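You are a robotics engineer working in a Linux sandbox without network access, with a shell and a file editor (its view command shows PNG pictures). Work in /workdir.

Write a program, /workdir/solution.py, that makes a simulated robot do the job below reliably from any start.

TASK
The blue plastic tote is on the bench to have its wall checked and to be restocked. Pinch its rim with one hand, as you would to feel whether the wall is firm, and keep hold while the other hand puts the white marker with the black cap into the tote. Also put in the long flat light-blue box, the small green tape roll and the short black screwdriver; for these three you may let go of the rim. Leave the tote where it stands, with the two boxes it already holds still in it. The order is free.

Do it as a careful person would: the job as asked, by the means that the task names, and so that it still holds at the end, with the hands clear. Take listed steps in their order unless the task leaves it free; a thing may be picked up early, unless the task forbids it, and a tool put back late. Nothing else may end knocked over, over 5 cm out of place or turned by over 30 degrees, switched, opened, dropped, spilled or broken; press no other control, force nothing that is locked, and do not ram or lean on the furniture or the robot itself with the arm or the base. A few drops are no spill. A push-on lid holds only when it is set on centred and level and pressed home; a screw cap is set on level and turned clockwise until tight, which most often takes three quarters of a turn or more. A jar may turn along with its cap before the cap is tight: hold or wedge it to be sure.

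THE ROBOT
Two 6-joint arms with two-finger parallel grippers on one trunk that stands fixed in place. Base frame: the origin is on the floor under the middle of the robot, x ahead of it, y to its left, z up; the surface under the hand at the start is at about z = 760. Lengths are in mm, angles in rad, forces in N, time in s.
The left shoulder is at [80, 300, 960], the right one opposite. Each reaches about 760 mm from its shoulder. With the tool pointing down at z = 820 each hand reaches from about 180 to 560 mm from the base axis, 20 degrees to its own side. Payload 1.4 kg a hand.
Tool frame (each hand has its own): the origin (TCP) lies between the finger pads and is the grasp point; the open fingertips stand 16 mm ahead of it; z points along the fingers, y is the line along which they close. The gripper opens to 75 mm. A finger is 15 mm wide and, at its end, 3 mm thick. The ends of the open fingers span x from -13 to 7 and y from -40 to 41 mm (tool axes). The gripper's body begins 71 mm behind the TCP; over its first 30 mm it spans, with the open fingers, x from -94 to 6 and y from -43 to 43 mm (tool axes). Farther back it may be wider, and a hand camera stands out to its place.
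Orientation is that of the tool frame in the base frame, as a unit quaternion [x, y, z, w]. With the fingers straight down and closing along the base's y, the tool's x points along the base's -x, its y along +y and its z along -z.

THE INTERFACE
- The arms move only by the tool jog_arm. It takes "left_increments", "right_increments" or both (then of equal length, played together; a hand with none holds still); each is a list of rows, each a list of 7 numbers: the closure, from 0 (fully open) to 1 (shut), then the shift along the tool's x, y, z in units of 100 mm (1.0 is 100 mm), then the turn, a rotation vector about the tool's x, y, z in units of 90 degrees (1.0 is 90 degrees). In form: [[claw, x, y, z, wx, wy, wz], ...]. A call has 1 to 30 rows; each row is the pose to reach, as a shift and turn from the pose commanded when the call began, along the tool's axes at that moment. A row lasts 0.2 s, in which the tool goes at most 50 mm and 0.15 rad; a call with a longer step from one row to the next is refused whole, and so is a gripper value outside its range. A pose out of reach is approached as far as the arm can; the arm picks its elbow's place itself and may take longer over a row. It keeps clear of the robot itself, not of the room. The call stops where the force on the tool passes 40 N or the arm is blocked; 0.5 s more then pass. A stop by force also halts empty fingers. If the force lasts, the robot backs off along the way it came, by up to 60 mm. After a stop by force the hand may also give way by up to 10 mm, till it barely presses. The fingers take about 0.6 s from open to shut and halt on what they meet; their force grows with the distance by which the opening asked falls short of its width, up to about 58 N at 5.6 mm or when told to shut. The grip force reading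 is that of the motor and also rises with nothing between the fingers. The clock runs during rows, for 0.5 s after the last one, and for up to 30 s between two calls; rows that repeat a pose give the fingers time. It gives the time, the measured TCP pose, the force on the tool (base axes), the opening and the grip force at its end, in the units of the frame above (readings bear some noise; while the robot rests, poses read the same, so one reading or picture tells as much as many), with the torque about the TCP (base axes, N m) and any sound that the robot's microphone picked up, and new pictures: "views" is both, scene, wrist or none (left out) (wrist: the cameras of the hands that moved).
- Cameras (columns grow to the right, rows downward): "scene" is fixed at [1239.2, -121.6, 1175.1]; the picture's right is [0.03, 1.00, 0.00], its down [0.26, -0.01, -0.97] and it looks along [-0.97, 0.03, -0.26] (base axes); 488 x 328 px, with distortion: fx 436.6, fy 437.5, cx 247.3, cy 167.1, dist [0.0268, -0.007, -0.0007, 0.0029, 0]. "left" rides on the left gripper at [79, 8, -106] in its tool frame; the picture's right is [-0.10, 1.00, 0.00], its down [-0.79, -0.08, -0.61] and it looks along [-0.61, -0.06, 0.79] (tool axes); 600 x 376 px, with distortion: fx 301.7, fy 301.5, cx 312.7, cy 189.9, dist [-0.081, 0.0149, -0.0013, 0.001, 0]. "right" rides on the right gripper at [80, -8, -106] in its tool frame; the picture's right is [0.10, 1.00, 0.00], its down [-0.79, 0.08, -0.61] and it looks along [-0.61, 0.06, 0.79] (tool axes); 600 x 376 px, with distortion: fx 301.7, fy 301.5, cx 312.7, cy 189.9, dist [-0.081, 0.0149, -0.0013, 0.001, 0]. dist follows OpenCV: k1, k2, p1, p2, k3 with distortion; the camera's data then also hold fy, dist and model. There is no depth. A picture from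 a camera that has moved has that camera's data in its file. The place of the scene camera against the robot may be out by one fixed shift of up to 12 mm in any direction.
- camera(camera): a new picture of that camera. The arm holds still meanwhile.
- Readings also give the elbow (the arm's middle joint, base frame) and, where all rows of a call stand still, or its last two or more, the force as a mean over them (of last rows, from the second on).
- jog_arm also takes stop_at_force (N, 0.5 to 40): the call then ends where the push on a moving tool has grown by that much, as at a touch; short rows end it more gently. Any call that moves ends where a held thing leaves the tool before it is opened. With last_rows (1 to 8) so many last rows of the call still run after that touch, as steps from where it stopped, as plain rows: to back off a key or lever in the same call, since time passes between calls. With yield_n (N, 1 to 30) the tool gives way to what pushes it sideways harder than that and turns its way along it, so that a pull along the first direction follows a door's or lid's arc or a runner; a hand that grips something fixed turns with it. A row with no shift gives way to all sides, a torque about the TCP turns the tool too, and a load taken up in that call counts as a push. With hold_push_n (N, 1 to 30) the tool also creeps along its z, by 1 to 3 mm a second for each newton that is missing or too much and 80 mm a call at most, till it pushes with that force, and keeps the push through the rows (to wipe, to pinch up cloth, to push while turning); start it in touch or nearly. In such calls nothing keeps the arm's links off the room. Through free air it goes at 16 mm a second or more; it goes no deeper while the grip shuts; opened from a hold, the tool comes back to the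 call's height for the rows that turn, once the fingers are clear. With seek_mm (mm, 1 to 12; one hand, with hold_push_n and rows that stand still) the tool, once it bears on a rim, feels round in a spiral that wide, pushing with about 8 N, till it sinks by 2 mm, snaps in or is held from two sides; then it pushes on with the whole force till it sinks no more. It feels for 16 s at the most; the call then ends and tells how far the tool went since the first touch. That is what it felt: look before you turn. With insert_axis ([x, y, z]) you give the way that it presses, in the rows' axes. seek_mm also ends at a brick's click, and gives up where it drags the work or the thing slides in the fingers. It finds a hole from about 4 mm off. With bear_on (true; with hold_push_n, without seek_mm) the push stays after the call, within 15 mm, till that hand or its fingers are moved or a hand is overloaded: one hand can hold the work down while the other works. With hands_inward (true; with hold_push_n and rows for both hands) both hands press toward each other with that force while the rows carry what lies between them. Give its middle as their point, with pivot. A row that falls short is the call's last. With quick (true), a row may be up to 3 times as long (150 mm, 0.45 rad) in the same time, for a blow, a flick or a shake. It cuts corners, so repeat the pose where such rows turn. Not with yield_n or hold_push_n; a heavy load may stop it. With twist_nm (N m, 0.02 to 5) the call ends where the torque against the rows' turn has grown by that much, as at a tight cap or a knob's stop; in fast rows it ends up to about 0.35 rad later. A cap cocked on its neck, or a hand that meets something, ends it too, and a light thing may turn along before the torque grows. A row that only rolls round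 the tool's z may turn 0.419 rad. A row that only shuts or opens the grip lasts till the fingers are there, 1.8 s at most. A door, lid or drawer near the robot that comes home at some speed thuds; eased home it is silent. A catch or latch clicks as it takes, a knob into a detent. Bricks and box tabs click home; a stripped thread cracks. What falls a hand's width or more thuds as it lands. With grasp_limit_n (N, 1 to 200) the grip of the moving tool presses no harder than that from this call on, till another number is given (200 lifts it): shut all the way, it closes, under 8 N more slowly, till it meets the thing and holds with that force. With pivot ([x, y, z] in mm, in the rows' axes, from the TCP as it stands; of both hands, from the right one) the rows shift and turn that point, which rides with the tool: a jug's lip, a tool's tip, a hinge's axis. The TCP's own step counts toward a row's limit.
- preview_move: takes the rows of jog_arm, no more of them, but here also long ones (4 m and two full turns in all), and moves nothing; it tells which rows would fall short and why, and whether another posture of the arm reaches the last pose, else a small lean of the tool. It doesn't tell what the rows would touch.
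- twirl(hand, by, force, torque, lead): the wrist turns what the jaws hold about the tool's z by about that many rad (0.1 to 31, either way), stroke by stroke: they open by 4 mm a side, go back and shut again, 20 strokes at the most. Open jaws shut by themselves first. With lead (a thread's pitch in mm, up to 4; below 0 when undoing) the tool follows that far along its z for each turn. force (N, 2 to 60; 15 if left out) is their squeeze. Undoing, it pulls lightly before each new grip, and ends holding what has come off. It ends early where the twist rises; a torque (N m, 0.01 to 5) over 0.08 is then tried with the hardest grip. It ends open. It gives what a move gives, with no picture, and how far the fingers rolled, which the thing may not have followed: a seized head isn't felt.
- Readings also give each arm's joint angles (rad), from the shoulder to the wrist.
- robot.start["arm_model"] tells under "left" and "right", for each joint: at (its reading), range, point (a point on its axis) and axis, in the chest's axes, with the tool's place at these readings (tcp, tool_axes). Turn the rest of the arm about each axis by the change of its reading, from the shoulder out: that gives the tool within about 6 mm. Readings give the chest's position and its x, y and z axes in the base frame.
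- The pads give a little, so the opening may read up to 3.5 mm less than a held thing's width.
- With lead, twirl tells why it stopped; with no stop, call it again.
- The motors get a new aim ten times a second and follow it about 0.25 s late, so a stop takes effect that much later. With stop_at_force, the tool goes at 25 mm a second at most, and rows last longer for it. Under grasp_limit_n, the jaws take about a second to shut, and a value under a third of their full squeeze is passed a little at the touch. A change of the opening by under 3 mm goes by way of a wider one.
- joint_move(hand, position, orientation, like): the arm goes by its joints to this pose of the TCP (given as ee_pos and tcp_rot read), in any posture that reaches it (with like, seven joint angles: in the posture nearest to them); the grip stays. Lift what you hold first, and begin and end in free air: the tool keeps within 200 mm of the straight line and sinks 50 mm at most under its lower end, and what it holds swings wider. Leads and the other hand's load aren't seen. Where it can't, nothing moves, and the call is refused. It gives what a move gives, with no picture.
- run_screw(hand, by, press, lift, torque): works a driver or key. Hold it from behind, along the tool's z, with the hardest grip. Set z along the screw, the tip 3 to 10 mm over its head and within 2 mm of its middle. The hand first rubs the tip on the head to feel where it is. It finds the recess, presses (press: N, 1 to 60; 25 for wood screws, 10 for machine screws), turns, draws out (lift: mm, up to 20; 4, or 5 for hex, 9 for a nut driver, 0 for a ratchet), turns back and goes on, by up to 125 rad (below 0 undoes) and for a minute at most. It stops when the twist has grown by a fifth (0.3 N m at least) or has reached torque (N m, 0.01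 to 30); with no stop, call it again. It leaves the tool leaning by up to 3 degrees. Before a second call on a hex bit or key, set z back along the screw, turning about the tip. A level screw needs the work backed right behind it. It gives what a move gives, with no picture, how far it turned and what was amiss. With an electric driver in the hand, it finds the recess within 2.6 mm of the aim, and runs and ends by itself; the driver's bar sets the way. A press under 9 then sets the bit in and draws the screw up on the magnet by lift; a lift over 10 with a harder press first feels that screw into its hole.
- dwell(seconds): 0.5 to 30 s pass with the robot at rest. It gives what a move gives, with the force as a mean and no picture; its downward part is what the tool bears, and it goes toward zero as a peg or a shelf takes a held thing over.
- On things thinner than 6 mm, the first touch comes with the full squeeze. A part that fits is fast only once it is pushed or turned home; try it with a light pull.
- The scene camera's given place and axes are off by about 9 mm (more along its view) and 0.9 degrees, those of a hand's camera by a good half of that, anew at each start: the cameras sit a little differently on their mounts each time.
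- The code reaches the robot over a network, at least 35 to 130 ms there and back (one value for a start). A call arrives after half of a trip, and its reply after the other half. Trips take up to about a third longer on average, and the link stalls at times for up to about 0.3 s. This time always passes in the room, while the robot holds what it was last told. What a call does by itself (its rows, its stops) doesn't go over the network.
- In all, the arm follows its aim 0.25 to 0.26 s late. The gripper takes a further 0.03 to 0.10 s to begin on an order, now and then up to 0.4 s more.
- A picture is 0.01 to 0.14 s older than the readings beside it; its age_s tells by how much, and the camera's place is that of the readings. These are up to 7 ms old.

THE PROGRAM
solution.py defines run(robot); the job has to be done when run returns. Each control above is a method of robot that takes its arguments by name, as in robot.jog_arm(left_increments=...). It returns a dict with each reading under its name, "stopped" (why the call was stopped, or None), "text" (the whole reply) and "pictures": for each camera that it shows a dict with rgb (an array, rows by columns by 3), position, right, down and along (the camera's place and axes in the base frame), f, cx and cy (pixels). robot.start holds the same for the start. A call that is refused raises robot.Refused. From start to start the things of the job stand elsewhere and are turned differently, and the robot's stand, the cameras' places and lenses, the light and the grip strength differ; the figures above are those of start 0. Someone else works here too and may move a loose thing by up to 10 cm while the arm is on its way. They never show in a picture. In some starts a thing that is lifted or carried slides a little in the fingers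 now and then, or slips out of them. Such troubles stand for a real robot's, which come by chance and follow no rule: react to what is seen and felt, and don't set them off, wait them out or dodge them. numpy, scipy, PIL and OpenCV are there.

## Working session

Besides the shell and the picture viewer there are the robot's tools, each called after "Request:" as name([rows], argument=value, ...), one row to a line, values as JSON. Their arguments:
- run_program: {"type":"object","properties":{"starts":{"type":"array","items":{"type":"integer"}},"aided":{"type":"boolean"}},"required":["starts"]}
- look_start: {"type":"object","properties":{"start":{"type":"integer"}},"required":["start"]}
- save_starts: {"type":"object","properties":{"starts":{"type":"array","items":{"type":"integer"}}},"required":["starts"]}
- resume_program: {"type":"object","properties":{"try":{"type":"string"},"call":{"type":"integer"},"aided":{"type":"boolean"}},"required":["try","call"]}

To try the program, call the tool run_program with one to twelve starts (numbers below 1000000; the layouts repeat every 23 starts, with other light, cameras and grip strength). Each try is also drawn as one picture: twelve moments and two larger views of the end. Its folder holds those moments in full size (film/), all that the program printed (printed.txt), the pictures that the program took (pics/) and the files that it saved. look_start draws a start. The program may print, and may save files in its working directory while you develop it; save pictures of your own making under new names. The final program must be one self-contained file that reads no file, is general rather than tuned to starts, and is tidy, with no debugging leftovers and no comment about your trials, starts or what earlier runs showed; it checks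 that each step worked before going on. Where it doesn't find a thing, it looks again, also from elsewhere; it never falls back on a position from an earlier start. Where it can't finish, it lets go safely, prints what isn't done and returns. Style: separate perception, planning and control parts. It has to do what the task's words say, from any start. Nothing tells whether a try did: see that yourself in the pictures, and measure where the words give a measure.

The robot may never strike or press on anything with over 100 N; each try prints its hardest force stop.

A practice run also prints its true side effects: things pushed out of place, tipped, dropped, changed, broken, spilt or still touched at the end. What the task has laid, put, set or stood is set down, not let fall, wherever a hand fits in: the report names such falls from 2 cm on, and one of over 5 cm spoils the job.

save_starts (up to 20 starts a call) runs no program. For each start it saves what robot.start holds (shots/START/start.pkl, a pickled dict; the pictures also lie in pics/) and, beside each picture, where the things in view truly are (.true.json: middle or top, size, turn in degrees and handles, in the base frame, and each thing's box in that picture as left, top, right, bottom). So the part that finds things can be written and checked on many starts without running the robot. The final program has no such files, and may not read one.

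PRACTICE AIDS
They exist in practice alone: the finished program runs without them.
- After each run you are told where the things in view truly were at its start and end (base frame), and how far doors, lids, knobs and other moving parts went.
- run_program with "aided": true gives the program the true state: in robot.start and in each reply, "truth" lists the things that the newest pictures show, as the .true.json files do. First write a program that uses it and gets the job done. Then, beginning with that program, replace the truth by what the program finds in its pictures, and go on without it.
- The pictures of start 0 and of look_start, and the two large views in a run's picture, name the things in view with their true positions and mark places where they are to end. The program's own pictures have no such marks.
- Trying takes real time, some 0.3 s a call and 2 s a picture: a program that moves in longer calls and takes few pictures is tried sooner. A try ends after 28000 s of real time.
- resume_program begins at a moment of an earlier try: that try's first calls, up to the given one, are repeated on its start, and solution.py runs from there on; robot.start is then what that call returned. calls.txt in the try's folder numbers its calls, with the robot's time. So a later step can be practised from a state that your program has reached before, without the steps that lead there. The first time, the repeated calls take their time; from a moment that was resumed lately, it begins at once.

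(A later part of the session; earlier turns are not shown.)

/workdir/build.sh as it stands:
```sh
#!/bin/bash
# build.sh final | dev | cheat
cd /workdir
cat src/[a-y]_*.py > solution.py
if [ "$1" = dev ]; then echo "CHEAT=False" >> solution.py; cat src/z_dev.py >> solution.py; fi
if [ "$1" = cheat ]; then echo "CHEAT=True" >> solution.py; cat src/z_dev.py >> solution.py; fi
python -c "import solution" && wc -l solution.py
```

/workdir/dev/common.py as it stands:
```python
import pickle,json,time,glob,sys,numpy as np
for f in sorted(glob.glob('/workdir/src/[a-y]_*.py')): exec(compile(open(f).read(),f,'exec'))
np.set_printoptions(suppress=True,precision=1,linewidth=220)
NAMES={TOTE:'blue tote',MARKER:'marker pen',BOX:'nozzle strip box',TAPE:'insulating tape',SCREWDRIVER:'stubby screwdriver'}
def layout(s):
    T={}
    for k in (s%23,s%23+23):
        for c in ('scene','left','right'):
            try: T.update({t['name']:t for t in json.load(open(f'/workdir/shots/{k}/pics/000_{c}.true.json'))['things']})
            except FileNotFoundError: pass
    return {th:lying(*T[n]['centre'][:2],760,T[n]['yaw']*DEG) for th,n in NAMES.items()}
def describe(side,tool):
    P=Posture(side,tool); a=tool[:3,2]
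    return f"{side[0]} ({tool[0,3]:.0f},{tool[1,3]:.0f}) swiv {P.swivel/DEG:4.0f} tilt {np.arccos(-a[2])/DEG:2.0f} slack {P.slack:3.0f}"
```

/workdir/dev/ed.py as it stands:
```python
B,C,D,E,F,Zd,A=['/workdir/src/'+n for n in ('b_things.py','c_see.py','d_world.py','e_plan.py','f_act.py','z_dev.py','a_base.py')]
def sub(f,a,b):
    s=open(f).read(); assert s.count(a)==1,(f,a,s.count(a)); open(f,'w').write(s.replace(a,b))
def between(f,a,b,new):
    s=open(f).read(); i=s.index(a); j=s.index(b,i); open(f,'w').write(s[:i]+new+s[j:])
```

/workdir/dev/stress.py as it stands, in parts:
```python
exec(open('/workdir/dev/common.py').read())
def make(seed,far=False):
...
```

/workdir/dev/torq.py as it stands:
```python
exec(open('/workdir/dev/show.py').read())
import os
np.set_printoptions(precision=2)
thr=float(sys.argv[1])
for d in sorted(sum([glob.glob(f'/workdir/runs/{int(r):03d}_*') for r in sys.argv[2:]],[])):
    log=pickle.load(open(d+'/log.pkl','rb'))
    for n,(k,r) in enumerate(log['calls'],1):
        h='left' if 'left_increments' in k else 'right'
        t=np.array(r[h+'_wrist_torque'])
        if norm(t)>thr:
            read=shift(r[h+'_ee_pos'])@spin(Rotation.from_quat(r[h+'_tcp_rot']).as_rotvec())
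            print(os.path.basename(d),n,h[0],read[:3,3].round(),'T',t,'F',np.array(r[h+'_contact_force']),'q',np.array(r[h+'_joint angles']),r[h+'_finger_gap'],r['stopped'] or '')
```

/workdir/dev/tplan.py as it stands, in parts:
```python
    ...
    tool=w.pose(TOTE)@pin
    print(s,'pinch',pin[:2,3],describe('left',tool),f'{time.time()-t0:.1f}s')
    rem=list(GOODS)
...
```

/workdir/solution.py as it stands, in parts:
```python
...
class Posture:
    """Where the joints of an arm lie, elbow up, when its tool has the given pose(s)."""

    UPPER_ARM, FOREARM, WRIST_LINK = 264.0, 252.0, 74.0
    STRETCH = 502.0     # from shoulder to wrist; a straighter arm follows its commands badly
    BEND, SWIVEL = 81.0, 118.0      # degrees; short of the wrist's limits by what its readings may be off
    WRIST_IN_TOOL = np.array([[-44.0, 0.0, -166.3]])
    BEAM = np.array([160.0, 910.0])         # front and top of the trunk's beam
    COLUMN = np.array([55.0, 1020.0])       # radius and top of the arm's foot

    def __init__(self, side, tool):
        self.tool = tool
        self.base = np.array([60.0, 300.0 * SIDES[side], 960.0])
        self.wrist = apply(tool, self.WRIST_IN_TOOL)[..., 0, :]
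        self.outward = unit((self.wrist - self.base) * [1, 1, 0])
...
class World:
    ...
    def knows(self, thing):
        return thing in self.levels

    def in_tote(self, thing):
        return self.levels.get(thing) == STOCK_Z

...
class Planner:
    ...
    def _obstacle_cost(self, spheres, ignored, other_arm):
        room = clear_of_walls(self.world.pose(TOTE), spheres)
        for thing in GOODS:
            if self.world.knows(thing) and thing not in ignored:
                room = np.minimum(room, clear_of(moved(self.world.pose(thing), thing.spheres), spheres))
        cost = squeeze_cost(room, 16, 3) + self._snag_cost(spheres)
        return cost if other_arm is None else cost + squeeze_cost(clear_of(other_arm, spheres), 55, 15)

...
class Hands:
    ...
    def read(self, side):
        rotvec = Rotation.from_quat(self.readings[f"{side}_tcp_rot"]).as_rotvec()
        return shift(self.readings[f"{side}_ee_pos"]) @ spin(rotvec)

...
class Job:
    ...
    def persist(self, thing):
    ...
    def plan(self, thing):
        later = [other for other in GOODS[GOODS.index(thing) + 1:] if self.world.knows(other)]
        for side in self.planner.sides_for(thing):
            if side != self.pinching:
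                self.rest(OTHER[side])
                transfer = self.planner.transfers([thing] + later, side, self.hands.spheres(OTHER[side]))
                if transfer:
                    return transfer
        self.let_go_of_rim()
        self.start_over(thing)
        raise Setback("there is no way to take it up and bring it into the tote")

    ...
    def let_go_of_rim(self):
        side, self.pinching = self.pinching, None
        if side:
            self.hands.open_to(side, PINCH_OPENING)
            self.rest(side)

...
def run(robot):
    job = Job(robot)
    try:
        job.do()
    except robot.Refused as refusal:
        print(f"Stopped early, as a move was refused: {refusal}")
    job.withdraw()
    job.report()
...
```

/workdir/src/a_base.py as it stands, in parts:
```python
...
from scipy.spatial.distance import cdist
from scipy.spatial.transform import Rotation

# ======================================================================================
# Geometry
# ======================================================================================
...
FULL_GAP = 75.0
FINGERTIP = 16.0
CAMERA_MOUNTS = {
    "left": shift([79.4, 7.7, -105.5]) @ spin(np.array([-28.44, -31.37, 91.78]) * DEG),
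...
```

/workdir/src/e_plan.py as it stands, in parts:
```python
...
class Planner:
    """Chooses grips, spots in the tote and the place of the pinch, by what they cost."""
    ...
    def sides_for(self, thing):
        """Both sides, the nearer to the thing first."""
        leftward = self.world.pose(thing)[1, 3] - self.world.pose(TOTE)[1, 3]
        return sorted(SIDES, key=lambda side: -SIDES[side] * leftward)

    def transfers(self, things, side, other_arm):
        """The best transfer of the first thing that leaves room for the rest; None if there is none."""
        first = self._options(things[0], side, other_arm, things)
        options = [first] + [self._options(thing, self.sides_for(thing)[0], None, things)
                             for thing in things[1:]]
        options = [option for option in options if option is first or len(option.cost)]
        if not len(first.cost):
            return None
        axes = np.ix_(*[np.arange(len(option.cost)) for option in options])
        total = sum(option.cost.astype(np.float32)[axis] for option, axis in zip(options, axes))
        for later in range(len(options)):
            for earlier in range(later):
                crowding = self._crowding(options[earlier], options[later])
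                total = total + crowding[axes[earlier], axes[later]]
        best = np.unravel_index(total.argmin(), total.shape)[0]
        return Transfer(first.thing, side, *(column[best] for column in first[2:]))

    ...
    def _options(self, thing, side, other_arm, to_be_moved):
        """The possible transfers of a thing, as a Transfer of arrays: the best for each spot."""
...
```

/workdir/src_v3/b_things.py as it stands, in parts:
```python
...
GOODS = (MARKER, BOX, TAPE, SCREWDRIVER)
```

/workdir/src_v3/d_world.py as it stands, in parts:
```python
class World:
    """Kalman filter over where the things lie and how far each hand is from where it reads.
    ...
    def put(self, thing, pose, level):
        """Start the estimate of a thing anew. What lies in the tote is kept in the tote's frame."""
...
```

```bash
cd /workdir && python dev/torq.py 0.6 015 | head -30; echo; awk '/pick_up screwdriver/{f=1} f' runs/015_start152/trace.txt | cut -c1-220
```

```text
== pick_up screwdriver right cost 1.1 spot [-48. -44.] -90 tilt 5 slack 40 goal [442.  -74.2 844.5]
  #113 t190.5 r n20 d[-202.7   -5.2  127.6]  -> [521.3, -327.5, 933.7] gap 74.5 ff 0.1 F [-7.4, 1.0, -2.4] 
      SEE screwdri at [ 519. -404.  760.] -115 err [-11. -25.] -4 s0.96 w0.90 v1.00 l0.69 obs58
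    obs58 right hand err [-22.  -2.   1.] [ 2.  -1.9  2. ] change [0. 1. 1.] [0.  0.2 0.2]
  #115 t193.1 r n5 d[-12.2  27.3  98.8]  -> [544.9, -354.1, 842.4] gap 60.2 ff 0.0 F [-0.3, 0.9, 2.2] 
      no  screwdri at [ 519. -404.  760.] -115 err [ 97. -57.] -29 s0.00 w0.08 v1.00 l0.13 obs59
    obs59 right hand err [-23.  -3.   1.] [ 2.1 -1.8  2. ] change [-0. -0. -0.] [ 0. -0. -0.]
!! the screwdriver isn't seen where it was
== put_back 
  #117 t195.7 r n3 d[ -7.1 -10.1 -82.6]  -> [531.2, -351.9, 910.7] gap 60.2 ff 0.0 F [9.0, -1.4, 1.4] 
  #118 t200.3 r n20 d[ -74.6 -125.9  -81.1]  -> [385.9, -365.5, 998.7] gap 74.7 ff 0.1 F [4.1, 0.4, 1.9] 
  #119 t201.4 r n2 d[  8.   -3.3 -14.3]  -> [373.4, -367.4, 1007.5] gap 74.7 ff 0.1 F [3.5, 0.7, 1.7] 
  #121 t203.8 r n5 d[ 99.2 -21.  -67.4]  -> [256.5, -396.5, 1010.9] gap 74.7 ff 0.0 F [3.2, 0.5, 0.1] 
  #123 t207.2 r n9 d[ 25.5 212.9 -14.3]  -> [279.8, -185.6, 1016.8] gap 74.7 ff 0.1 F [0.0, 0.8, -0.7] 
  #125 t210.1 r n7 d[ 79.5 -56.8 -17.3]  -> [255.0, -273.4, 1002.4] gap 74.7 ff 0.0 F [1.4, 0.9, 2.0] 
  #127 t212.2 r n3 d[-31.4 -57.9  11.6]  -> [285.7, -330.6, 996.1] gap 74.7 ff 0.0 F [-2.8, 1.9, -2.1] 
   DISCOVER screwdriver | q0.54 s0.82 w0.62 v1.00 l0.72 at [ 418. -368.  761.] -91 err [-10. -21.] -5 | q0.15 s0.50 w0.67 v0.50 l0.33 at [ 679. -681.  759.] 180 err [ 251. -334.] 86
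      n/a screwdri at [ 418. -368.  760.] -91 err [-10. -21.] -5 s0.90 w1.00 v0.12 l0.99 obs60
      SEE screwdri at [ 414. -371.  760.] -91 err [-14. -24.] -5 s0.67 w0.58 v1.00 l0.71 obs61
      SEE screwdri at [ 416. -369.  760.] -91 err [-12. -22.] -5 s0.89 w0.85 v1.00 l0.72 obs63
== plan 
== pick_up screwdriver right cost 0.9 spot [-48. -44.] -90 tilt 5 slack 40 goal [441.9 -74.3 844.5]
  #128 t218.4 r n16 d[-123.2   31.    98.6]  -> [429.1, -296.8, 932.8] gap 74.7 ff 0.0 F [-5.4, -0.7, -3.1] 
      SEE screwdri at [ 417. -368.  760.] -90 err [-11. -21.] -4 s0.94 w0.90 v1.00 l0.69 obs64
    obs64 right hand err [-18. -11.   0.] [ 2.7 -1.2  2. ] change [-1. -0.  0.] [ 0.  -0.1  0.1]
  #130 t221.0 r n5 d[-16.4  -5.3  97.7]  -> [433.0, -318.8, 840.9] gap 60.5 ff 0.1 F [1.3, 0.4, 2.2] 
      SEE screwdri at [ 417. -368.  760.] -89 err [-11. -21.] -3 s0.91 w0.92 v1.00 l0.83 obs65
    obs65 right hand err [-16. -12.   1.] [ 2.7 -0.9  2. ] change [0. 0. 1.] [-0.   0.1  0. ]
  #132 t222.8 r n1 d[-0.7 -5.9 16.1]  -> [427.6, -319.7, 823.7] gap 60.5 ff 0.0 F [0.9, -0.3, 2.7] 
  #133 t223.6 r n1 d[-0.5 -0.1  8.2]  -> [426.8, -320.9, 815.6] gap 60.5 ff 0.1 F [0.1, 1.4, 1.2] 
  #134 t225.5 r n2 d[ 2.3 -0.3 31.5] F -> [429.0, -321.4, 784.1] gap 60.5 ff 0.1 F [-2.2, 0.5, 2.1] 
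      SEE screwdri at [ 417. -368.  760.] -89 err [-11. -21.] -3 s0.90 w0.90 v1.00 l0.59 obs66
    obs66 right hand err [-16. -11.   1.] [ 2.7 -0.8  2. ] change [-0.  0.  0.] [0. 0. 0.]
  #136 t227.2 r n1 d[ 1.4 -1.7  5. ] F -> [427.8, -320.7, 779.2] gap 60.5 ff 0.1 F [-0.1, 0.4, 1.4] 
  #137 t230.1 r n4 d[0. 0. 0.]  -> [427.7, -320.3, 778.4] gap 34.9 ff 21.3 F [1.8, -0.3, 1.1] 
  #138 t232.6 r n5 d[  -9.5    6.7 -129.8]  -> [425.2, -320.8, 901.1] gap 8.4 ff 0.3 F [-1.3, 0.9, 0.4] stopped in row 5 (right hand): the held thing left the tool; the commanded pose is now the measured one
  #140 t234.6 r n2 d[0. 0. 0.]  -> [425.2, -320.3, 901.2] gap 46.7 ff 0.0 F [-0.4, -0.5, 0.2] 
!! it has slipped out of the fingers
== put_back 
  #141 t235.4 r n1 d[ -1.6   0.8 -23.4]  -> [423.2, -321.0, 918.6] gap 46.7 ff 0.1 F [0.3, 1.2, -4.2] 
  #142 t239.7 r n18 d[-48.9 -52.5 -81.7]  -> [373.1, -366.1, 1008.5] gap 74.5 ff 0.0 F [1.4, 1.7, 2.1] 
  #144 t242.1 r n5 d[ 99. -23. -67.]  -> [258.2, -396.3, 1011.5] gap 74.5 ff 0.0 F [2.3, 0.2, -0.2] 
  #146 t245.3 r n9 d[ 25.8 212.7 -15.5]  -> [279.8, -183.5, 1015.7] gap 74.5 ff 0.0 F [-3.5, -2.9, -2.8] 
  #148 t248.0 r n6 d[ 79.7 -58.9 -18.6]  -> [256.0, -275.8, 1003.3] gap 74.5 ff 0.1 F [1.4, 0.5, 2.0] 
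  #150 t251.5 r n9 d[-138.7  217.5   67.9]  -> [394.6, -55.0, 985.7] gap 74.5 ff 0.0 F [-7.3, -5.9, -3.9] 
  #152 t255.0 r n10 d[ 195.2 -205.6  -73.3]  -> [297.8, -327.3, 1000.9] gap 74.5 ff 0.0 F [3.5, 1.1, 2.3] 
   DISCOVER screwdriver | q0.73 s0.92 w0.93 v1.00 l0.68 at [ 418. -216.  761.] 61 err [ -7. -20.] -2 | q0.19 s0.59 w0.40 v0.66 l0.39 at [536. -81. 831.] -145 err [111. 115.] -28
      SEE screwdri at [ 424. -215.  760.] 60 err [ -1. -19.] -3 s0.85 w0.80 v0.51 l0.69 obs67
      SEE screwdri at [ 422. -215.  760.] 61 err [ -3. -19.] -2 s0.89 w0.86 v1.00 l0.67 obs68
      SEE screwdri at [ 422. -211.  760.] 61 err [ -3. -15.] -2 s0.89 w0.86 v1.00 l0.69 obs69
      SEE screwdri at [ 422. -212.  760.] 61 err [ -3. -16.] -2 s0.91 w0.92 v1.00 l0.68 obs70
== plan 
== pick_up screwdriver right cost 1.2 spot [-48. -44.] -90 tilt 15 slack 54 goal [440.8 -74.1 845.3]
  #153 t259.7 r n10 d[-73.6  51.8  93.1]  -> [384.6, -272.1, 930.7] gap 74.5 ff 0.0 F [-7.4, -1.5, -3.0] 
      SEE screwdri at [ 423. -211.  760.] 60 err [ -2. -15.] -3 s0.87 w0.71 v1.00 l0.39 obs72
    obs72 right hand err [20.  1. -6.] [-0.3  1.9  3. ] change [1. 0. 0.] [ 0.4 -0.5  0.4] blue mark
  #155 t262.6 r n6 d[-31.    1.7 107.4]  -> [416.4, -213.9, 842.3] gap 59.4 ff 0.1 F [1.4, -0.8, 2.0] 
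      SEE screwdri at [ 423. -212.  760.] 60 err [ -2. -16.] -3 s0.82 w0.40 v1.00 l0.40 obs73
    obs73 right hand err [20. -5. -6.] [-0.4  3.   2.8] change [-0. -1.  0.] [-0.3  0.9 -0.1] blue
  #157 t264.8 r n1 d[10.7  1.9 14.8]  -> [412.6, -216.6, 823.8] gap 59.4 ff 0.1 F [4.4, 1.6, 1.1] 
  #158 t265.6 r n1 d[ 4.  -0.4  7.1]  -> [412.6, -218.1, 815.6] gap 59.4 ff 0.1 F [0.3, -0.1, 2.7] 
  #159 t267.5 r n2 d[ 9.8  1.1 29.6] F -> [412.8, -219.7, 784.4] gap 59.4 ff 0.1 F [0.3, 1.3, 2.8] 
      no  screwdri at [ 423. -212.  760.] 60 err [ -2. -16.] -3 s0.70 w0.22 v0.96 l0.16 obs74
    obs74 right hand err [19. -5. -6.] [-0.4  2.9  2.7] change [-0.  0. -0.] [ 0. -0. -0.]
!! the screwdriver isn't seen where it was
== put_back 
  #161 t270.6 r n5 d[ -43.8   -4.3 -133.6]  -> [412.4, -220.0, 915.2] gap 59.4 ff 0.1 F [5.2, 1.1, 0.0] 
  #162 t273.7 r n12 d[ 115.2  -35.5 -127. ]  -> [373.1, -365.4, 1006.7] gap 74.7 ff 0.1 F [5.6, -0.9, 2.4] 
  #164 t276.1 r n5 d[ 97.9 -22.  -68.1]  -> [257.4, -393.2, 1012.3] gap 74.7 ff 0.1 F [3.0, -1.0, 3.5] 
  #166 t279.5 r n9 d[ 26.8 209.7 -17.3]  -> [279.1, -186.7, 1017.9] gap 74.7 ff 0.0 F [0.5, 0.4, 0.5] 
  #168 t282.4 r n7 d[ 78.  -56.5 -15.8]  -> [257.0, -274.8, 1002.5] gap 74.7 ff 0.0 F [0.3, 2.1, 1.3] 
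  #170 t285.8 r n9 d[-137.   217.7   66.5]  -> [393.9, -51.3, 986.9] gap 74.7 ff 0.2 F [-8.9, -6.0, -4.7] 
  #172 t289.3 r n10 d[ 199.1 -207.1  -72.1]  -> [298.2, -328.0, 999.3] gap 74.7 ff 0.0 F [1.9, 2.3, -0.3] 
   DISCOVER screwdriver | q0.73 s0.94 w0.92 v1.00 l0.65 at [ 421. -213.  762.] 60 err [ -4. -17.] -3 | q0.16 s0.65 w0.40 v0.67 l0.23 at [537. -82. 831.] -146 err [112. 114.] -29
      SEE screwdri at [ 423. -215.  760.] 60 err [ -2. -19.] -3 s0.82 w0.80 v0.53 l0.59 obs75
      SEE screwdri at [ 422. -215.  760.] 61 err [ -3. -19.] -2 s0.89 w0.86 v1.00 l0.75 obs76
      SEE screwdri at [ 422. -211.  760.] 61 err [ -3. -15.] -2 s0.86 w0.86 v1.00 l0.69 obs77
      SEE screwdri at [ 421. -212.  760.] 61 err [ -4. -16.] -2 s0.88 w0.83 v1.00 l0.62 obs78
== plan 
== pick_up screwdriver right cost 1.2 spot [-48. -44.] -90 tilt 15 slack 54 goal [440.6 -74.5 845.3]
  #173 t294.7 r n10 d[-73.1  52.3  91.9]  -> [383.2, -272.8, 928.9] gap 74.7 ff 0.0 F [-5.0, -1.4, -2.0] 
      SEE screwdri at [ 422. -211.  760.] 60 err [ -3. -15.] -3 s0.89 w0.71 v1.00 l0.40 obs80
    obs80 right hand err [18.  0. -7.] [-0.9  2.4  3. ] change [-1. -1. -0.] [-0.1  0.1  0.2] blue mark
  #175 t298.4 r n6 d[-30.9   1.6 106.2]  -> [417.0, -214.4, 841.6] gap 60.6 ff 0.1 F [1.1, 0.3, -0.9] 
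      SEE screwdri at [ 422. -211.  760.] 60 err [ -3. -15.] -3 s0.84 w0.40 v1.00 l0.48 obs81
    obs81 right hand err [19. -5. -6.] [-0.9  3.4  2.6] change [ 0. -1.  1.] [-0.3  0.8 -0.2] blue
  #177 t300.5 r n1 d[10.7  3.2 13.4]  -> [410.9, -218.2, 825.3] gap 60.6 ff 0.1 F [0.0, 0.1, 1.6] 
  #178 t301.3 r n1 d[ 2.5 -0.6  8.8]  -> [411.5, -219.3, 816.4] gap 60.6 ff 0.0 F [-0.3, -0.1, 1.6] 
  #179 t303.2 r n2 d[ 9.   1.2 30.4] F -> [411.6, -218.9, 785.1] gap 60.6 ff 0.2 F [0.0, 0.2, 2.4] 
      SEE screwdri at [ 423. -211.  760.] 60 err [ -2. -15.] -3 s0.74 w0.22 v0.96 l0.15 obs82
    obs82 right hand err [19. -4. -6.] [-0.8  3.3  2.6] change [-0.  1.  0.] [-0.  -0.  -0.1]
  #181 t305.4 r n1 d[ 1.1 -1.   5.4] F -> [410.4, -219.2, 779.0] gap 60.2 ff 0.1 F [-2.6, -0.7, 4.7] 
  #182 t306.2 r n1 d[-1.5 -2.1 -0.2] F -> [410.6, -218.9, 779.1] gap 60.2 ff 0.1 F [-5.0, -1.7, 2.7] 
  #183 t309.1 r n4 d[0. 0. 0.]  -> [413.3, -219.0, 779.5] gap 35.0 ff 21.0 F [-3.9, -0.1, 2.0] 
  #184 t310.7 r n5 d[ -41.3   -3.7 -122.9]  -> [412.0, -218.5, 896.6] gap 35.0 ff 21.5 F [-0.8, -0.4, -3.2] 
    in hand screwdriver [ 1.5 -0.1 -0.5] [ 0.  -0.6 -0.2]
== set_down screwdriver right cost 1.2 spot [-48. -44.] -90 tilt 15 slack 54 goal [440.3 -74.9 845.3]
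  #186 t315.3 r n15 d[-151.4   58.8   51.3]  -> [438.6, -51.6, 902.4] gap 35.0 ff 20.9 F [-4.4, -4.1, -2.0] 
    in hand screwdriver [-3.3 -0.2 -0.5] [ 0.1  5.1 -0.3]
      SEE blue tot at [457. -29. 760.] 55 err [  6. -17.] -2 s1.00 w1.00 v0.33 l0.91 obs83
    obs83 right hand err [-16. -18.   5.] [ 3.5 -0.1  1.4] change [-1.  1.  3.] [ 0.  -0.  -0.1]
  #188 t317.7 r n1 d[ 6.3 -2.3 17.8]  -> [438.6, -50.7, 884.3] gap 35.1 ff 25.8 F [1.3, 0.3, 1.2] 
  #189 t318.5 r n1 d[ 3.  -2.2  8.3]  -> [436.5, -51.2, 876.1] gap 35.1 ff 26.3 F [0.4, 0.0, 1.8] 
  #190 t319.9 r n1 d[ 4.  -1.2 18.3] F -> [437.9, -52.4, 858.9] gap 35.1 ff 25.9 F [2.8, 3.0, 0.7] 
  #191 t320.9 r n1 d[ 3.4 -0.5  9.1] F -> [436.9, -51.6, 849.4] gap 35.1 ff 26.2 F [-0.1, -0.3, 1.2] 
== release 
  #192 t322.1 r n2 d[0. 0. 0.]  -> [435.9, -52.3, 847.4] gap 47.4 ff 0.1 F [-3.1, -2.0, 0.5] 
  #193 t323.4 r n3 d[ -9.    1.8 -33.7]  -> [434.8, -54.1, 872.6] gap 47.4 ff 0.0 F [-4.8, -3.1, -2.0] 
  #194 t324.5 r n2 d[-13.2   1.8 -51.3]  -> [435.3, -53.8, 926.6] gap 47.4 ff 0.0 F [-1.8, -1.8, -3.7] 
  #195 t325.5 r n2 d[ 35.2   3.5 -14.2]  -> [405.0, -29.9, 934.0] gap 74.9 ff 0.1 F [7.3, 6.0, 2.6] 
      SEE screwdri at [466. -94. 826.] -36 err [  4. -20.] -5 s0.91 w0.90 v1.00 l0.68 obs84
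    obs84 right hand err [-17. -17.   5.] [ 3.7 -0.4  1.4] change [-0.  0.  1.] [ 0.3 -0.2 -0.2] blue mark
== withdraw 
== put_back 
  #197 t329.4 r n11 d[ -83.5 -309.6  -66. ]  -> [293.1, -327.8, 1001.4] gap 74.9 ff 0.1 F [-0.3, 0.3, 0.3] 
```

```bash
cd /workdir && grep -n -B12 -A6 '!!' runs/015_start150/trace.txt | cut -c1-200 | head -80; grep -n 'DISCOVER' runs/015_start150/trace.txt | cut -c1-220
```

```text
94-== pick_up light-blue box left cost 4.4 spot [-48.   0.] 90 tilt 40 slack 31 goal [503.  -24.9 844.8]
95-  #58 t106.9 l n7 d[-113.3 -110.3  114.6]  -> [422.0, 215.4, 929.7] gap 75.2 ff 0.0 F [-2.0, 0.7, 1.7] 
96-      SEE light-bl at [572. 189. 760.] 164 err [ 0. 18.] 2 s0.99 w1.00 v0.63 l0.57 obs48
97-    obs48 left hand err [ 6. 16. -3.] [-3.1  1.9 -2.2] change [ 2.  1. -0.] [-0.2  0.2 -0.5] blue
98-  #60 t110.1 l n8 d[-40.4   5.8 173.8]  -> [561.9, 166.8, 828.8] gap 66.0 ff 0.0 F [1.1, 1.1, 2.6] 
99-      SEE light-bl at [574. 190. 760.] 164 err [ 2. 19.] 2 s0.99 w1.00 v0.44 l0.25 obs49
100-    obs49 left hand err [ 6. 21. -3.] [-3.4  2.1 -2.3] change [ 0. -0.  0.] [-0.4  0.4 -0.3] blue
101-  #62 t112.0 l n1 d[11.8  4.9 10. ]  -> [560.4, 170.3, 812.1] gap 66.0 ff 0.0 F [0.7, 0.6, 1.5] 
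102-  #63 t112.9 l n1 d[4.9 2.  6.1]  -> [561.4, 171.6, 804.4] gap 66.0 ff 0.0 F [0.2, -1.2, 1.6] 
103-  #64 t114.2 l n1 d[12.3  0.6 13.1] F -> [561.9, 172.2, 786.2] gap 66.0 ff 0.0 F [-0.1, -0.5, 1.5] 
104-      SEE light-bl at [558. 211. 760.] 169 err [-14.  40.] 7 s0.61 w0.33 v0.53 l0.13 obs50
105-    obs50 left hand err [ 6. 21. -2.] [-3.4  2.  -2.2] change [-0. -0.  0.] [ 0. -0.  0.]
106:!! the light-blue box lies 27 mm and 6 degrees from where it was thought to be
107-== put_back 
108-== plan 
109-== pick_up light-blue box left cost 4.5 spot [-48.   0.] 90 tilt 40 slack 30 goal [503.4 -25.5 844.8]
110-  #66 t117.5 l n5 d[ -95.1   -2.7 -103.4]  -> [559.4, 172.8, 909.8] gap 66.0 ff 0.1 F [-1.7, 0.1, -3.8] 
111-  #67 t118.4 l n1 d[-10.8  -0.4 -12.4]  -> [561.6, 172.9, 926.4] gap 66.0 ff 0.1 F [3.8, -1.2, -2.4] 
112-  #68 t120.2 l n6 d[ 123.5   -4.2 -102.4]  -> [410.8, 220.1, 932.0] gap 75.0 ff 0.0 F [5.2, -1.4, 1.9] 
113-      SEE light-bl at [571. 192. 760.] 164 err [-1. 21.] 2 s0.99 w1.00 v0.75 l0.58 obs51
114-    obs51 left hand err [ 6. 16. -4.] [-2.7  1.9 -1.7] change [ 3.  0. -1.] [0.5 0.2 0.2] blue
115:!! the light-blue box lies 24 mm and 5 degrees from where it was thought to be
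116-== put_back 
117-== plan 
118-== pick_up light-blue box left cost 4.4 spot [-48.   0.] 90 tilt 40 slack 30 goal [503.5 -25.7 844.8]
119-  #70 t122.5 l n1 d[-8.5 -0.1 17.2]  -> [421.7, 217.9, 922.4] gap 75.0 ff 0.0 F [-5.8, -1.4, -2.1] 
120-      SEE light-bl at [572. 192. 760.] 164 err [-0. 21.] 2 s0.98 w0.94 v0.78 l0.57 obs52
121-    obs52 left hand err [ 7. 16. -5.] [-2.7  1.9 -1.9] change [ 1.  0. -1.] [-0.  -0.1 -0.2] blue
14:   DISCOVER blue tote | q0.62 s0.99 w1.00 v0.66 l0.59 at [544. -79. 772.] 179 err [  4. -29.] -1 | q0.30 s0.93 w0.92 v0.35 l0.60 at [478. -74. 761.] 2 err [-62. -24.] 2
23:   DISCOVER tape roll | q0.75 s0.89 w0.91 v1.00 l0.78 at [625. 497. 760.] -0 err [ 2. 26.] 37
26:   DISCOVER light-blue box | q0.68 s0.96 w0.89 v1.00 l0.57 at [575. 190. 759.] 164 err [ 3. 19.] 2 | q0.20 s0.67 w0.20 v0.76 l0.49 at [507. 211. 759.] -16 err [-65.  40.] 2
32:   DISCOVER marker | q0.88 s0.97 w1.00 v1.00 l0.81 at [ 516. -278.  759.] 11 err [11. 11.] 0 | q0.20 s0.45 w0.50 v0.62 l0.62 at [702. 167. 761.] -107 err [197. 456.] 62
37:   DISCOVER screwdriver | q0.71 s0.94 w0.83 v1.00 l0.69 at [ 561. -360.  762.] -159 err [13. 10.] -0 | q0.16 s0.39 w0.40 v1.00 l0.44 at [ 299. -177.  758.] -90 err [-249.  193.] 69
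```

View /workdir/runs/015_start152/film.png

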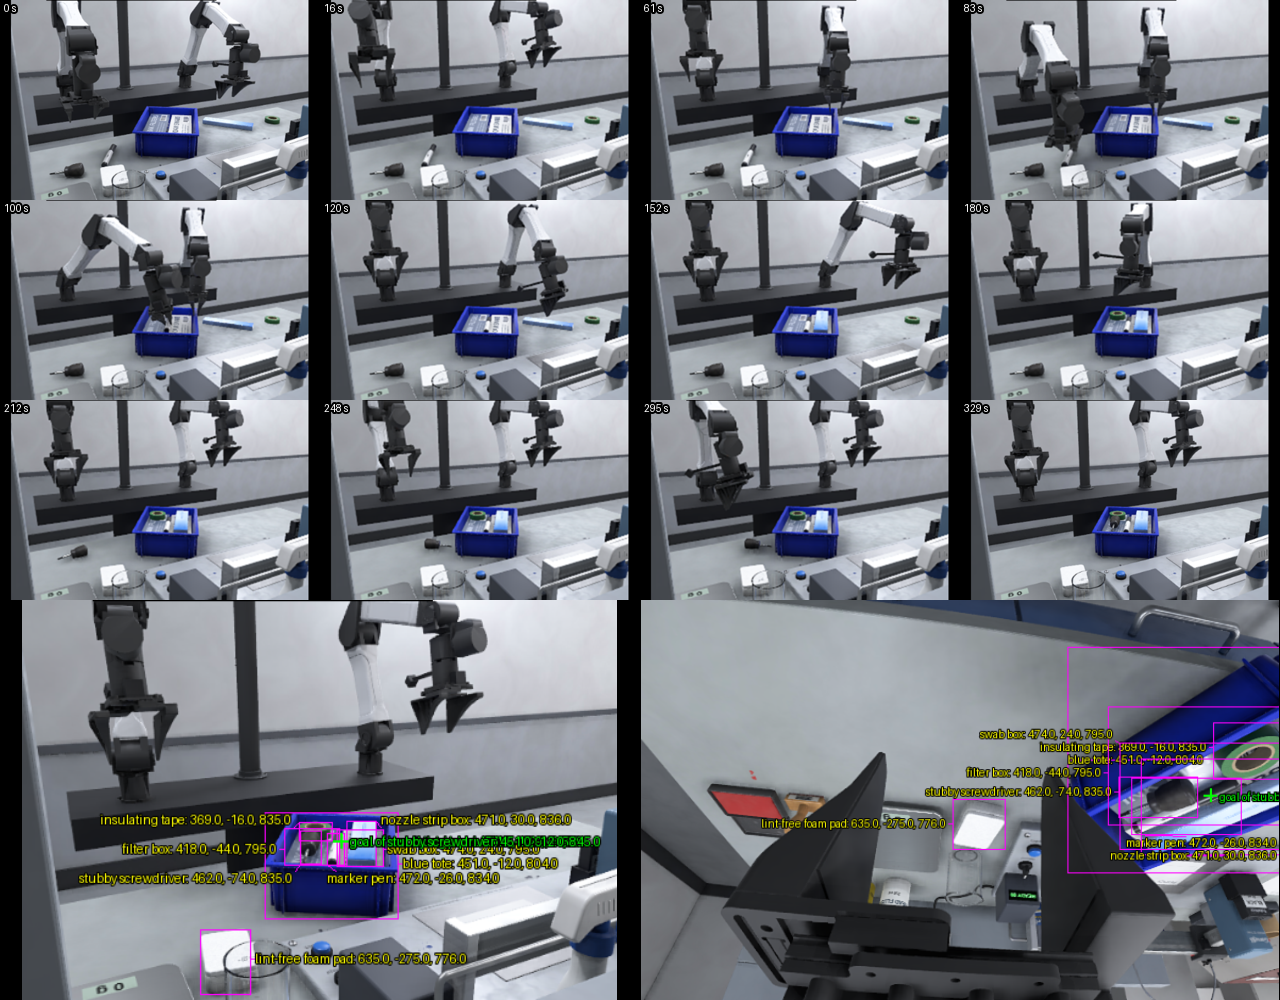

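```bash
cd /workdir && cat src/c_see.py
```

```text
# ======================================================================================
# Perception
# ======================================================================================

def sample(image, pixels):
    pixels = np.clip(pixels, -1e4, 1e4).astype(np.float32)
    return cv2.remap(image, pixels[..., 0], pixels[..., 1], cv2.INTER_LINEAR)


class View:
    """A wrist picture, scaled so that the bench is white, with a mask of its usable pixels."""

    def __init__(self, picture, bench_colour):
        self.picture = picture
        self.focus = picture["f"]
        self.image = picture["rgb"].astype(np.float32) / np.float32(bench_colour)
        self.usable = np.zeros(self.image.shape[:2], np.float32)
        self.usable[2:-2, 2:-2] = 1

    def project(self, points):
        """Pixels of points given in the camera's frame."""
        p = self.picture
        depth = np.maximum(points[..., 2], 1)
        x, y = points[..., 0] / depth, points[..., 1] / depth
        r = x * x + y * y
        k1, k2, p1, p2, k3 = p["dist"]
        gain = 1 + r * (k1 + r * (k2 + r * k3))
        return np.stack([p["f"] * (x * gain + 2 * p1 * x * y + p2 * (r + 2 * x * x)) + p["cx"],
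                         p["fy"] * (y * gain + p1 * (r + 2 * y * y) + 2 * p2 * x * y) + p["cy"]], -1)

    def sees(self, pixels):
        return sample(self.usable, pixels) > 0.99

    def outline(self, pose, points, step=4):
        """Points along the outline of a convex piece, their pixels and outward normals."""
        seen = apply(pose, points)
        flat = seen[:, :2] / np.maximum(seen[:, 2:], 10) * self.focus
        ring = cv2.convexHull(flat.astype(np.float32), returnPoints=False)[:, 0]
        ring = np.r_[ring, ring[0]]
        length = np.r_[0, np.cumsum(np.clip(norm(np.diff(flat[ring], axis=0)), 1e-6, 900))]
        stations = np.arange(step / 2, max(length[-1], step), step)
        k = np.minimum(np.searchsorted(length, stations), len(ring) - 1) - 1
        edge = points[ring[k + 1]] - points[ring[k]]
        on_model = points[ring[k]] + edge * ((stations - length[k]) / np.diff(length)[k])[:, None]
        pixels = self.project(apply(pose, on_model))
        tangent = unit(self.project(apply(pose, on_model + 0.1 * unit(edge))) - pixels)
        return on_model, pixels, np.c_[tangent[:, 1], -tangent[:, 0]]

    def silhouette(self, pose, points, margin):
        mask = np.zeros(self.usable.shape, np.uint8)
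        polygon = np.clip(self.outline(pose, points, 12)[1], -3000, 3000).round().astype(np.int32)
        cv2.fillPoly(mask, [polygon], 1)
        cv2.polylines(mask, [polygon], True, 1, 2 * margin + 1)
        return mask > 0

    def cover(self, thing, pose, margin):
        return np.any([self.silhouette(pose, part.points, margin) for part in thing.parts], 0)

    def hide_gripper(self, tool, gap):
        """Mask the camera's own hand; `tool` is its pose in the camera's frame."""
        pieces = [finger_piece(i, gap, sign) for i in range(4) for sign in (-1, 1)]
        for points in pieces + [grid([-94, 7], [-52, 52], [-63, -82])]:
            self.usable[self.silhouette(tool, points, 4)] = 0

    def hide_spheres(self, spheres):
        for sphere in spheres[spheres[:, 2] > 1.5 * spheres[:, 3] + 0.3 * norm(spheres[:, :2])]:
            size = 1.2 * self.focus * sphere[3] * norm(sphere[:3]) / sphere[2] ** 2
            cv2.circle(self.usable, self.project(sphere[:3]).round().astype(int).tolist(),
                       int(size) + 3, 0, -1)

    def edges(self, pixels, normals, part, reach):
        """Along each normal, the best edge across which the cue falls: offset and strength."""
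        offsets = np.arange(-reach - 3, reach + 3.01, 0.5)
        line = pixels[:, None] + normals[:, None] * offsets[:, None]
        aside = normals[:, None, ::-1] * [-1, 1]
        colours = sum(sample(self.image, line + k * aside) for k in (-1, 0, 1)) / 3
        usable, value, offsets = self.sees(line), part.cue(colours), offsets[6:-6]
        slope = norm(colours[:, 8:-4] - colours[:, 4:-8])
        fall = ramp(value[:, :-12] - value[:, 12:], part.contrast, 1) * (usable[:, :-12] & usable[:, 12:])
        peak = np.zeros(slope.shape, bool)
        peak[:, 1:-1] = (slope[:, 1:-1] >= slope[:, 2:]) & (slope[:, 1:-1] > slope[:, :-2])
        score = np.sqrt(slope) * fall * peak * np.exp(-0.5 * (offsets / reach) ** 2)
        rows, best = np.arange(len(score)), np.clip(score.argmax(1), 1, len(offsets) - 2)
        before, at, after = (slope[rows, best + k] for k in (-1, 0, 1))
        fraction = np.clip(0.5 * (before - after) / np.minimum(before - 2 * at + after, -1e-6), -1, 1)
        return offsets[best] + 0.5 * fraction, ramp(score[rows, best], 0.02, 0.2)

    def trace(self, pose, parts, reach):
        """Match the outlines of a model's parts to edges in the picture."""
        rows, total = [np.zeros((0, 10))], 0
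        eye = place_of(inverse(pose))
        for index, part in enumerate(parts):
            if part.cue is None:
                continue
            on_model, pixels, normals = self.outline(pose, part.points)
            keep = apply(pose, on_model)[:, 2] > 20
            for other in (parts[i] for i in part.hidden_by):
                if other.cue in (part.cue, None) or not _in_front(part.points, other.points, eye):
                    keep &= ~_covered(apply(pose, on_model), apply(pose, other.points),
                                      1.5 / self.focus)
            total += keep.sum()
            keep &= self.sees(np.stack([pixels - 5 * normals, pixels + 5 * normals])).all(0)
            if keep.any():
                on_model, pixels, normals = on_model[keep], pixels[keep], normals[keep]
                offset, strength = self.edges(pixels, normals, part, reach)
                found = pixels + normals * offset[:, None]
                due = part.cue(sample(self.image, (pixels + 5 * normals)[None])[0]) > part.excuse
                rows.append(tagged(np.c_[on_model, found, normals, strength, due], index))
        rows = np.vstack(rows)
        return Trace(rows[:, :3], rows[:, 3:5], rows[:, 5:7], rows[:, 7], rows[:, 8] > 0,
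                     rows[:, 9].astype(int), len(rows) / max(total, 1))


class Trace(NamedTuple):
    on_model: np.ndarray
    found: np.ndarray       # pixels of the edges
    normals: np.ndarray
    strength: np.ndarray
    due: np.ndarray         # whether there ought to be an edge
    part: np.ndarray
    in_view: float


def _in_front(points, neighbour, eye):
    """Whether the eye is on this piece's side of the joint with its neighbour."""
    toward = neighbour.mean(0) - points.mean(0)
    return eye @ toward < (points @ toward).max()


def _covered(points, cover, margin):
    """Which points fall within the outline of the convex `cover`, as the camera sees them."""
    points, cover = (p[:, :2] / np.maximum(p[:, 2:], 10) for p in (points, cover))
    ring = cover[cv2.convexHull(cover.astype(np.float32), returnPoints=False)[:, 0]]
    outward = unit((np.roll(ring, -1, 0) - ring)[:, ::-1] * [1, -1])
    return (points @ outward.T - dot(ring, outward) < margin).all(1)


class Fit(NamedTuple):
    pose: np.ndarray        # of the model, in the camera's frame
    offset: np.ndarray      # twist from that pose to where the edges alone would put it
    spread: np.ndarray      # covariance of that twist
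    support: float          # share of the visible outline that lies on an edge
    weakest: float          # the same, for the worst of the model's four sides
    in_view: float          # share of the outline that is visible

    @property
    def merit(self):
        return self.support * np.sqrt(self.weakest) * ramp(self.in_view, 0, 0.8)


def fit_outline(view, parts, guess, leeway, reach):
    """Move a model from the guessed pose, within the leeway, onto its edges in the picture.

    Besides the pose, each part may swell a little: for blur, and for the model's roughness.
    """
    leeway = np.asarray(leeway, float)
    steps = twist(np.vstack([np.zeros(6), np.diag(leeway * 1e-3)]))
    roughness = np.array([part.roughness for part in parts])
    pose, swell = guess, np.zeros(len(parts))
    for span in np.geomspace(max(reach, 3), 3, 5):
        trace = view.trace(pose, parts, span)
        if len(trace.found) < 8:
            return Fit(pose, np.zeros(6), np.eye(6), 0.0, 0.0, 0.0)
        slack = roughness[trace.part] * view.focus / apply(pose, trace.on_model)[:, 2]
        swell_slopes = np.eye(len(parts))[:, trace.part] * np.hypot(0.5, slack)
        noise = np.hypot(0.9, slack)
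        for scale in span / np.array([2, 3, 4]):
            misses = dot(view.project(apply(pose @ steps, trace.on_model)) - trace.found, trace.normals)
            miss = misses[0] + swell @ swell_slopes
            slopes = np.vstack([(misses[1:] - misses[0]) * 1e3, swell_slopes])
            weights = trace.strength / (1 + (miss / np.maximum(scale, noise)) ** 2) ** 2 / noise ** 2
            curvature, pull = slopes * weights / 2 @ slopes.T, slopes * weights / 2 @ miss
            strain = np.r_[untwist(inverse(guess) @ pose) / leeway, swell]
            step = -np.linalg.solve(curvature + np.eye(len(pull)), pull + strain)
            pose, swell = pose @ twist(step[:6] * leeway), swell + step[6:]
    # The same once more with next to no leeway prior, so that the filter gets the edges' word alone.
    prior = np.r_[np.full(6, 0.01), np.ones(len(parts))]
    spread = np.linalg.inv(curvature + np.diag(prior))
    offset = -spread @ (pull + np.r_[np.zeros(6), strain[6:]]) - step
    on_edge = (np.abs(miss) < 1.5 * noise) & (trace.strength > 0.2)
    amiss = ~on_edge & trace.due
    side = np.round(np.arctan2(slopes[1] / leeway[1], slopes[0] / leeway[0]) / (90 * DEG)) % 4
    weakest = min(1 - amiss[side == k].sum() / ((on_edge | amiss)[side == k].sum() + 2) for k in range(4))
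    return Fit(pose, offset[:6] * leeway, spread[:6, :6] * np.outer(leeway, leeway),
               on_edge.sum() / ((on_edge | amiss).sum() + 1), weakest, trace.in_view)


def likeness(view, thing, pose):
    """How well the colours on and round a thing at this pose agree with its own; 1 at best."""
    pixels = view.project(apply(pose, thing.probes[:, :3]))[None]
    seen, expected = view.sees(pixels)[0], thing.probes[:, 3]
    found = np.clip(thing.cue(sample(view.image, pixels))[0], expected.min(), expected.max())
    error = (found - expected) / np.ptp(expected)
    groups = [seen & (expected == value) for value in set(expected)]
    return min([np.mean(1 / (1 + (3 * error[group]) ** 2)) for group in groups if group.any()], default=0)


def search(view, camera, thing, level, area, step=4.0):
    """Likely poses of a thing lying at the given height within (x0, x1, y0, y1), best first.

    For each place and yaw, the cue at the thing's probes is correlated with what is expected.
    """
    pad = int(norm(thing.probes[:, :2]).max() / step) + 2
    xs, ys = (np.arange(low - pad * step, high + pad * step, step)
              for low, high in (area[:2], area[2:]))
    rows, cols = len(xs) - 2 * pad, len(ys) - 2 * pad
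    cue, layers = thing.cue(view.image), {}
    for z in set(thing.probes[:, 2]):
        points = apply(inverse(camera), np.stack(np.broadcast_arrays(xs[:, None], ys, level + z), -1))
        pixels = view.project(points)
        seen = (view.sees(pixels) & (points[..., 2] > 20)).astype(np.float32)
        value = sample(cue, pixels) * seen
        layers[z] = np.stack([seen, value, value * value])
    floor = np.float32(0.1 * thing.probes[:, 3].var())
    scores = []
    for yaw in thing.search_yaws:
        cells = np.round(apply(turn(Z, yaw), thing.probes[:, :3])[:, :2] / step).astype(int) + pad
        sums = {value: np.zeros((3, rows, cols), np.float32) for value in thing.probes[:, 3].tolist()}
        for (i, j), (z, value) in zip(cells, thing.probes[:, 2:].tolist()):
            sums[value] += layers[z][:, i:i + rows, j:j + cols]
        count, total, square = sum(sums.values())
        count = np.maximum(count, 1)
        mean, expected = total / count, sum(v * s[0] for v, s in sums.items()) / count
        joint = sum(v * s[1] for v, s in sums.items()) / count - mean * expected
        expected_spread = sum(v * v * s[0] for v, s in sums.items()) / count - expected ** 2
        score = joint / np.sqrt((expected_spread + floor) * (square / count - mean ** 2 + floor))
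        scores.append(score * ramp(count / len(thing.probes), 0.0, 0.7))
    scores, found = np.array(scores), []
    while len(found) < 4 and scores.max() > 0.45:
        k, i, j = np.unravel_index(scores.argmax(), scores.shape)
        found.append(lying(xs[i + pad], ys[j + pad], level, thing.search_yaws[k]))
        scores[:, max(i - 6, 0):i + 7, max(j - 6, 0):j + 7] = 0
    return found
```

```bash
cd /workdir && ./build.sh final && awk 'length>110{print FILENAME": "FNR": "length}' solution.py; python -m pyflakes solution.py 2>&1 | head; python -m pycodestyle --max-line-length=110 solution.py 2>&1 | head; python - <<'E'
import ast,re,collections
src=open('/workdir/solution.py').read(); t=ast.parse(src)
names=set()
for n in ast.walk(t):
    if isinstance(n,(ast.FunctionDef,ast.ClassDef)): names.add(n.name)
    elif isinstance(n,ast.Name) and isinstance(n.ctx,ast.Store): names.add(n.id)
    elif isinstance(n,ast.Attribute) and isinstance(n.ctx,ast.Store): names.add(n.attr)
    elif isinstance(n,ast.arg): names.add(n.arg)
    elif isinstance(n,ast.alias): names.add(n.asname or n.name)
print([n for n in names if len(re.findall(r'\b'+n+r'\b',src))<2])
L=src.split('\n')
for i,l in enumerate(L):
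    if re.match(r'(def|class|@|# ====)',l) and not L[i-1].startswith(('@','#')) and (L[i-1] or L[i-2] or not L[i-3]): print('blank?',i+1,l[:50])
print(max(map(len,L)), sum(len(l)>100 for l in L))
E
```

```text
1569 solution.py
python3.13: No module named pyflakes
python3.13: No module named pycodestyle
['run', 'FINGERTIP']
blank? 18 # ================================================
blank? 389 def sample(image, pixels):
blank? 1137 class Setback(Exception):
109 32
```

```bash
cd /workdir && python - <<'E'
exec(open('/workdir/dev/ed.py').read())
sub(A,"FINGERTIP = 16.0\n","")
sub(A,"from scipy.spatial.transform import Rotation\n\n# ===","from scipy.spatial.transform import Rotation\n\n\n# ===")
sub(C,"======\n\ndef sample","======\n\n\ndef sample")
sub(F,"======\n\nclass Setback","======\n\n\nclass Setback")
sub(E,"""                total = total + crowding[axes[earlier], axes[later]]
""","""                total += crowding[axes[earlier], axes[later]]
""")
E
cat > dev/mem.py <<'E'
exec(open('/workdir/dev/common.py').read())
import resource
for s in (2,8,16,21,22,3):
    w=World(); L=layout(s)
    for th,P in L.items(): w.put(th,P,760.)
    pl=Planner(w); t0=time.time()
    n=[len(pl._options(t,pl.sides_for(t)[0],None,list(GOODS)).cost) for t in GOODS]
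    t0=time.time(); tr=pl.transfers(list(GOODS),'right',None)
    print(s,n,np.prod(n)/1e6,'M',f'{time.time()-t0:.1f}s',resource.getrusage(resource.RUSAGE_SELF).ru_maxrss/1e3,'MB')
E
python dev/mem.py
```

```text
2 [39, 11, 375, 343] 55.180125 M 4.3s 306.412 MB
8 [39, 11, 372, 338] 53.940744 M 3.9s 306.412 MB
16 [39, 11, 367, 353] 55.577379 M 3.5s 308.512 MB
21 [39, 11, 378, 319] 51.729678 M 3.1s 308.512 MB
22 [39, 11, 378, 390] 63.24318 M 5.4s 340.884 MB
3 [39, 11, 377, 392] 63.399336 M 5.4s 343.544 MB
```

```bash
cd /workdir && python - <<'E'
exec(open('/workdir/dev/ed.py').read())
sub(F,"""        for thing in GOODS:
            self.persist(thing)
            self.let_go_of_rim()
""","""        for thing in 2 * GOODS:     # what the first round leaves may be free to take in the second
            self.persist(thing)
            self.let_go_of_rim()
""")
sub(F,"""        later = [other for other in GOODS[GOODS.index(thing) + 1:] if self.world.knows(other)]
""","""        later = [other for other in GOODS[GOODS.index(thing) + 1:]
                 if self.world.knows(other) and not self.world.in_tote(other)]
""")
sub(F,"""    except robot.Refused as refusal:
        print(f"Stopped early, as a move was refused: {refusal}")
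""","""    except Exception as error:      # such as a refused move; the hands must still let go safely
        print(f"Stopped early: {error!r}")
""")
sub(A,"    BEND, SWIVEL = 81.0, 118.0      # degrees; short of the wrist's limits by what its readings may be off\n","    BEND, SWIVEL = 81.0, 118.0      # degrees; well short of the wrist's limits\n")
E
./build.sh final && grep -n -i -E 'trial|start [0-9]|debug|truth|pickle|open\(' solution.py; sed -n 1,30p solution.py; tail -15 solution.py; cp solution.py dev/final_v1.py
```

```text
1572 solution.py
"""Restock the blue tote.

One hand pinches the tote's rim while the other lays the marker inside; then the long box,
the tape roll and the screwdriver are laid beside it, on the two boxes that the tote holds.

Parts: geometry, models, perception, planning, control. Lengths are in mm and angles in rad.
A pose is a 4 x 4 matrix; most helpers also take stacks of poses.
"""
from dataclasses import dataclass
from itertools import product
from typing import Callable, NamedTuple

import cv2
import numpy as np
from scipy.spatial.distance import cdist
from scipy.spatial.transform import Rotation


# ======================================================================================
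# Geometry
# ======================================================================================

X, Y, Z = np.eye(3)
DEG = np.pi / 180
DOWN = np.diag([-1.0, 1.0, -1.0, 1.0])


def shift(offset):
    offset = np.asarray(offset, float)
    pose = np.tile(np.eye(4), offset.shape[:-1] + (1, 1))
    def release(self):
        transfer, self.load = self.load.transfer, None
        self.fallen.discard(transfer.thing)
        self.hands.open_to(transfer.side, transfer.thing.width + RELEASE_WIDENING)
        self.hands.move(transfer.side, raised(self.hands.tool(transfer.side), 35), step=12)


def run(robot):
    job = Job(robot)
    try:
        job.do()
    except Exception as error:      # such as a refused move; the hands must still let go safely
        print(f"Stopped early: {error!r}")
    job.withdraw()
    job.report()
```

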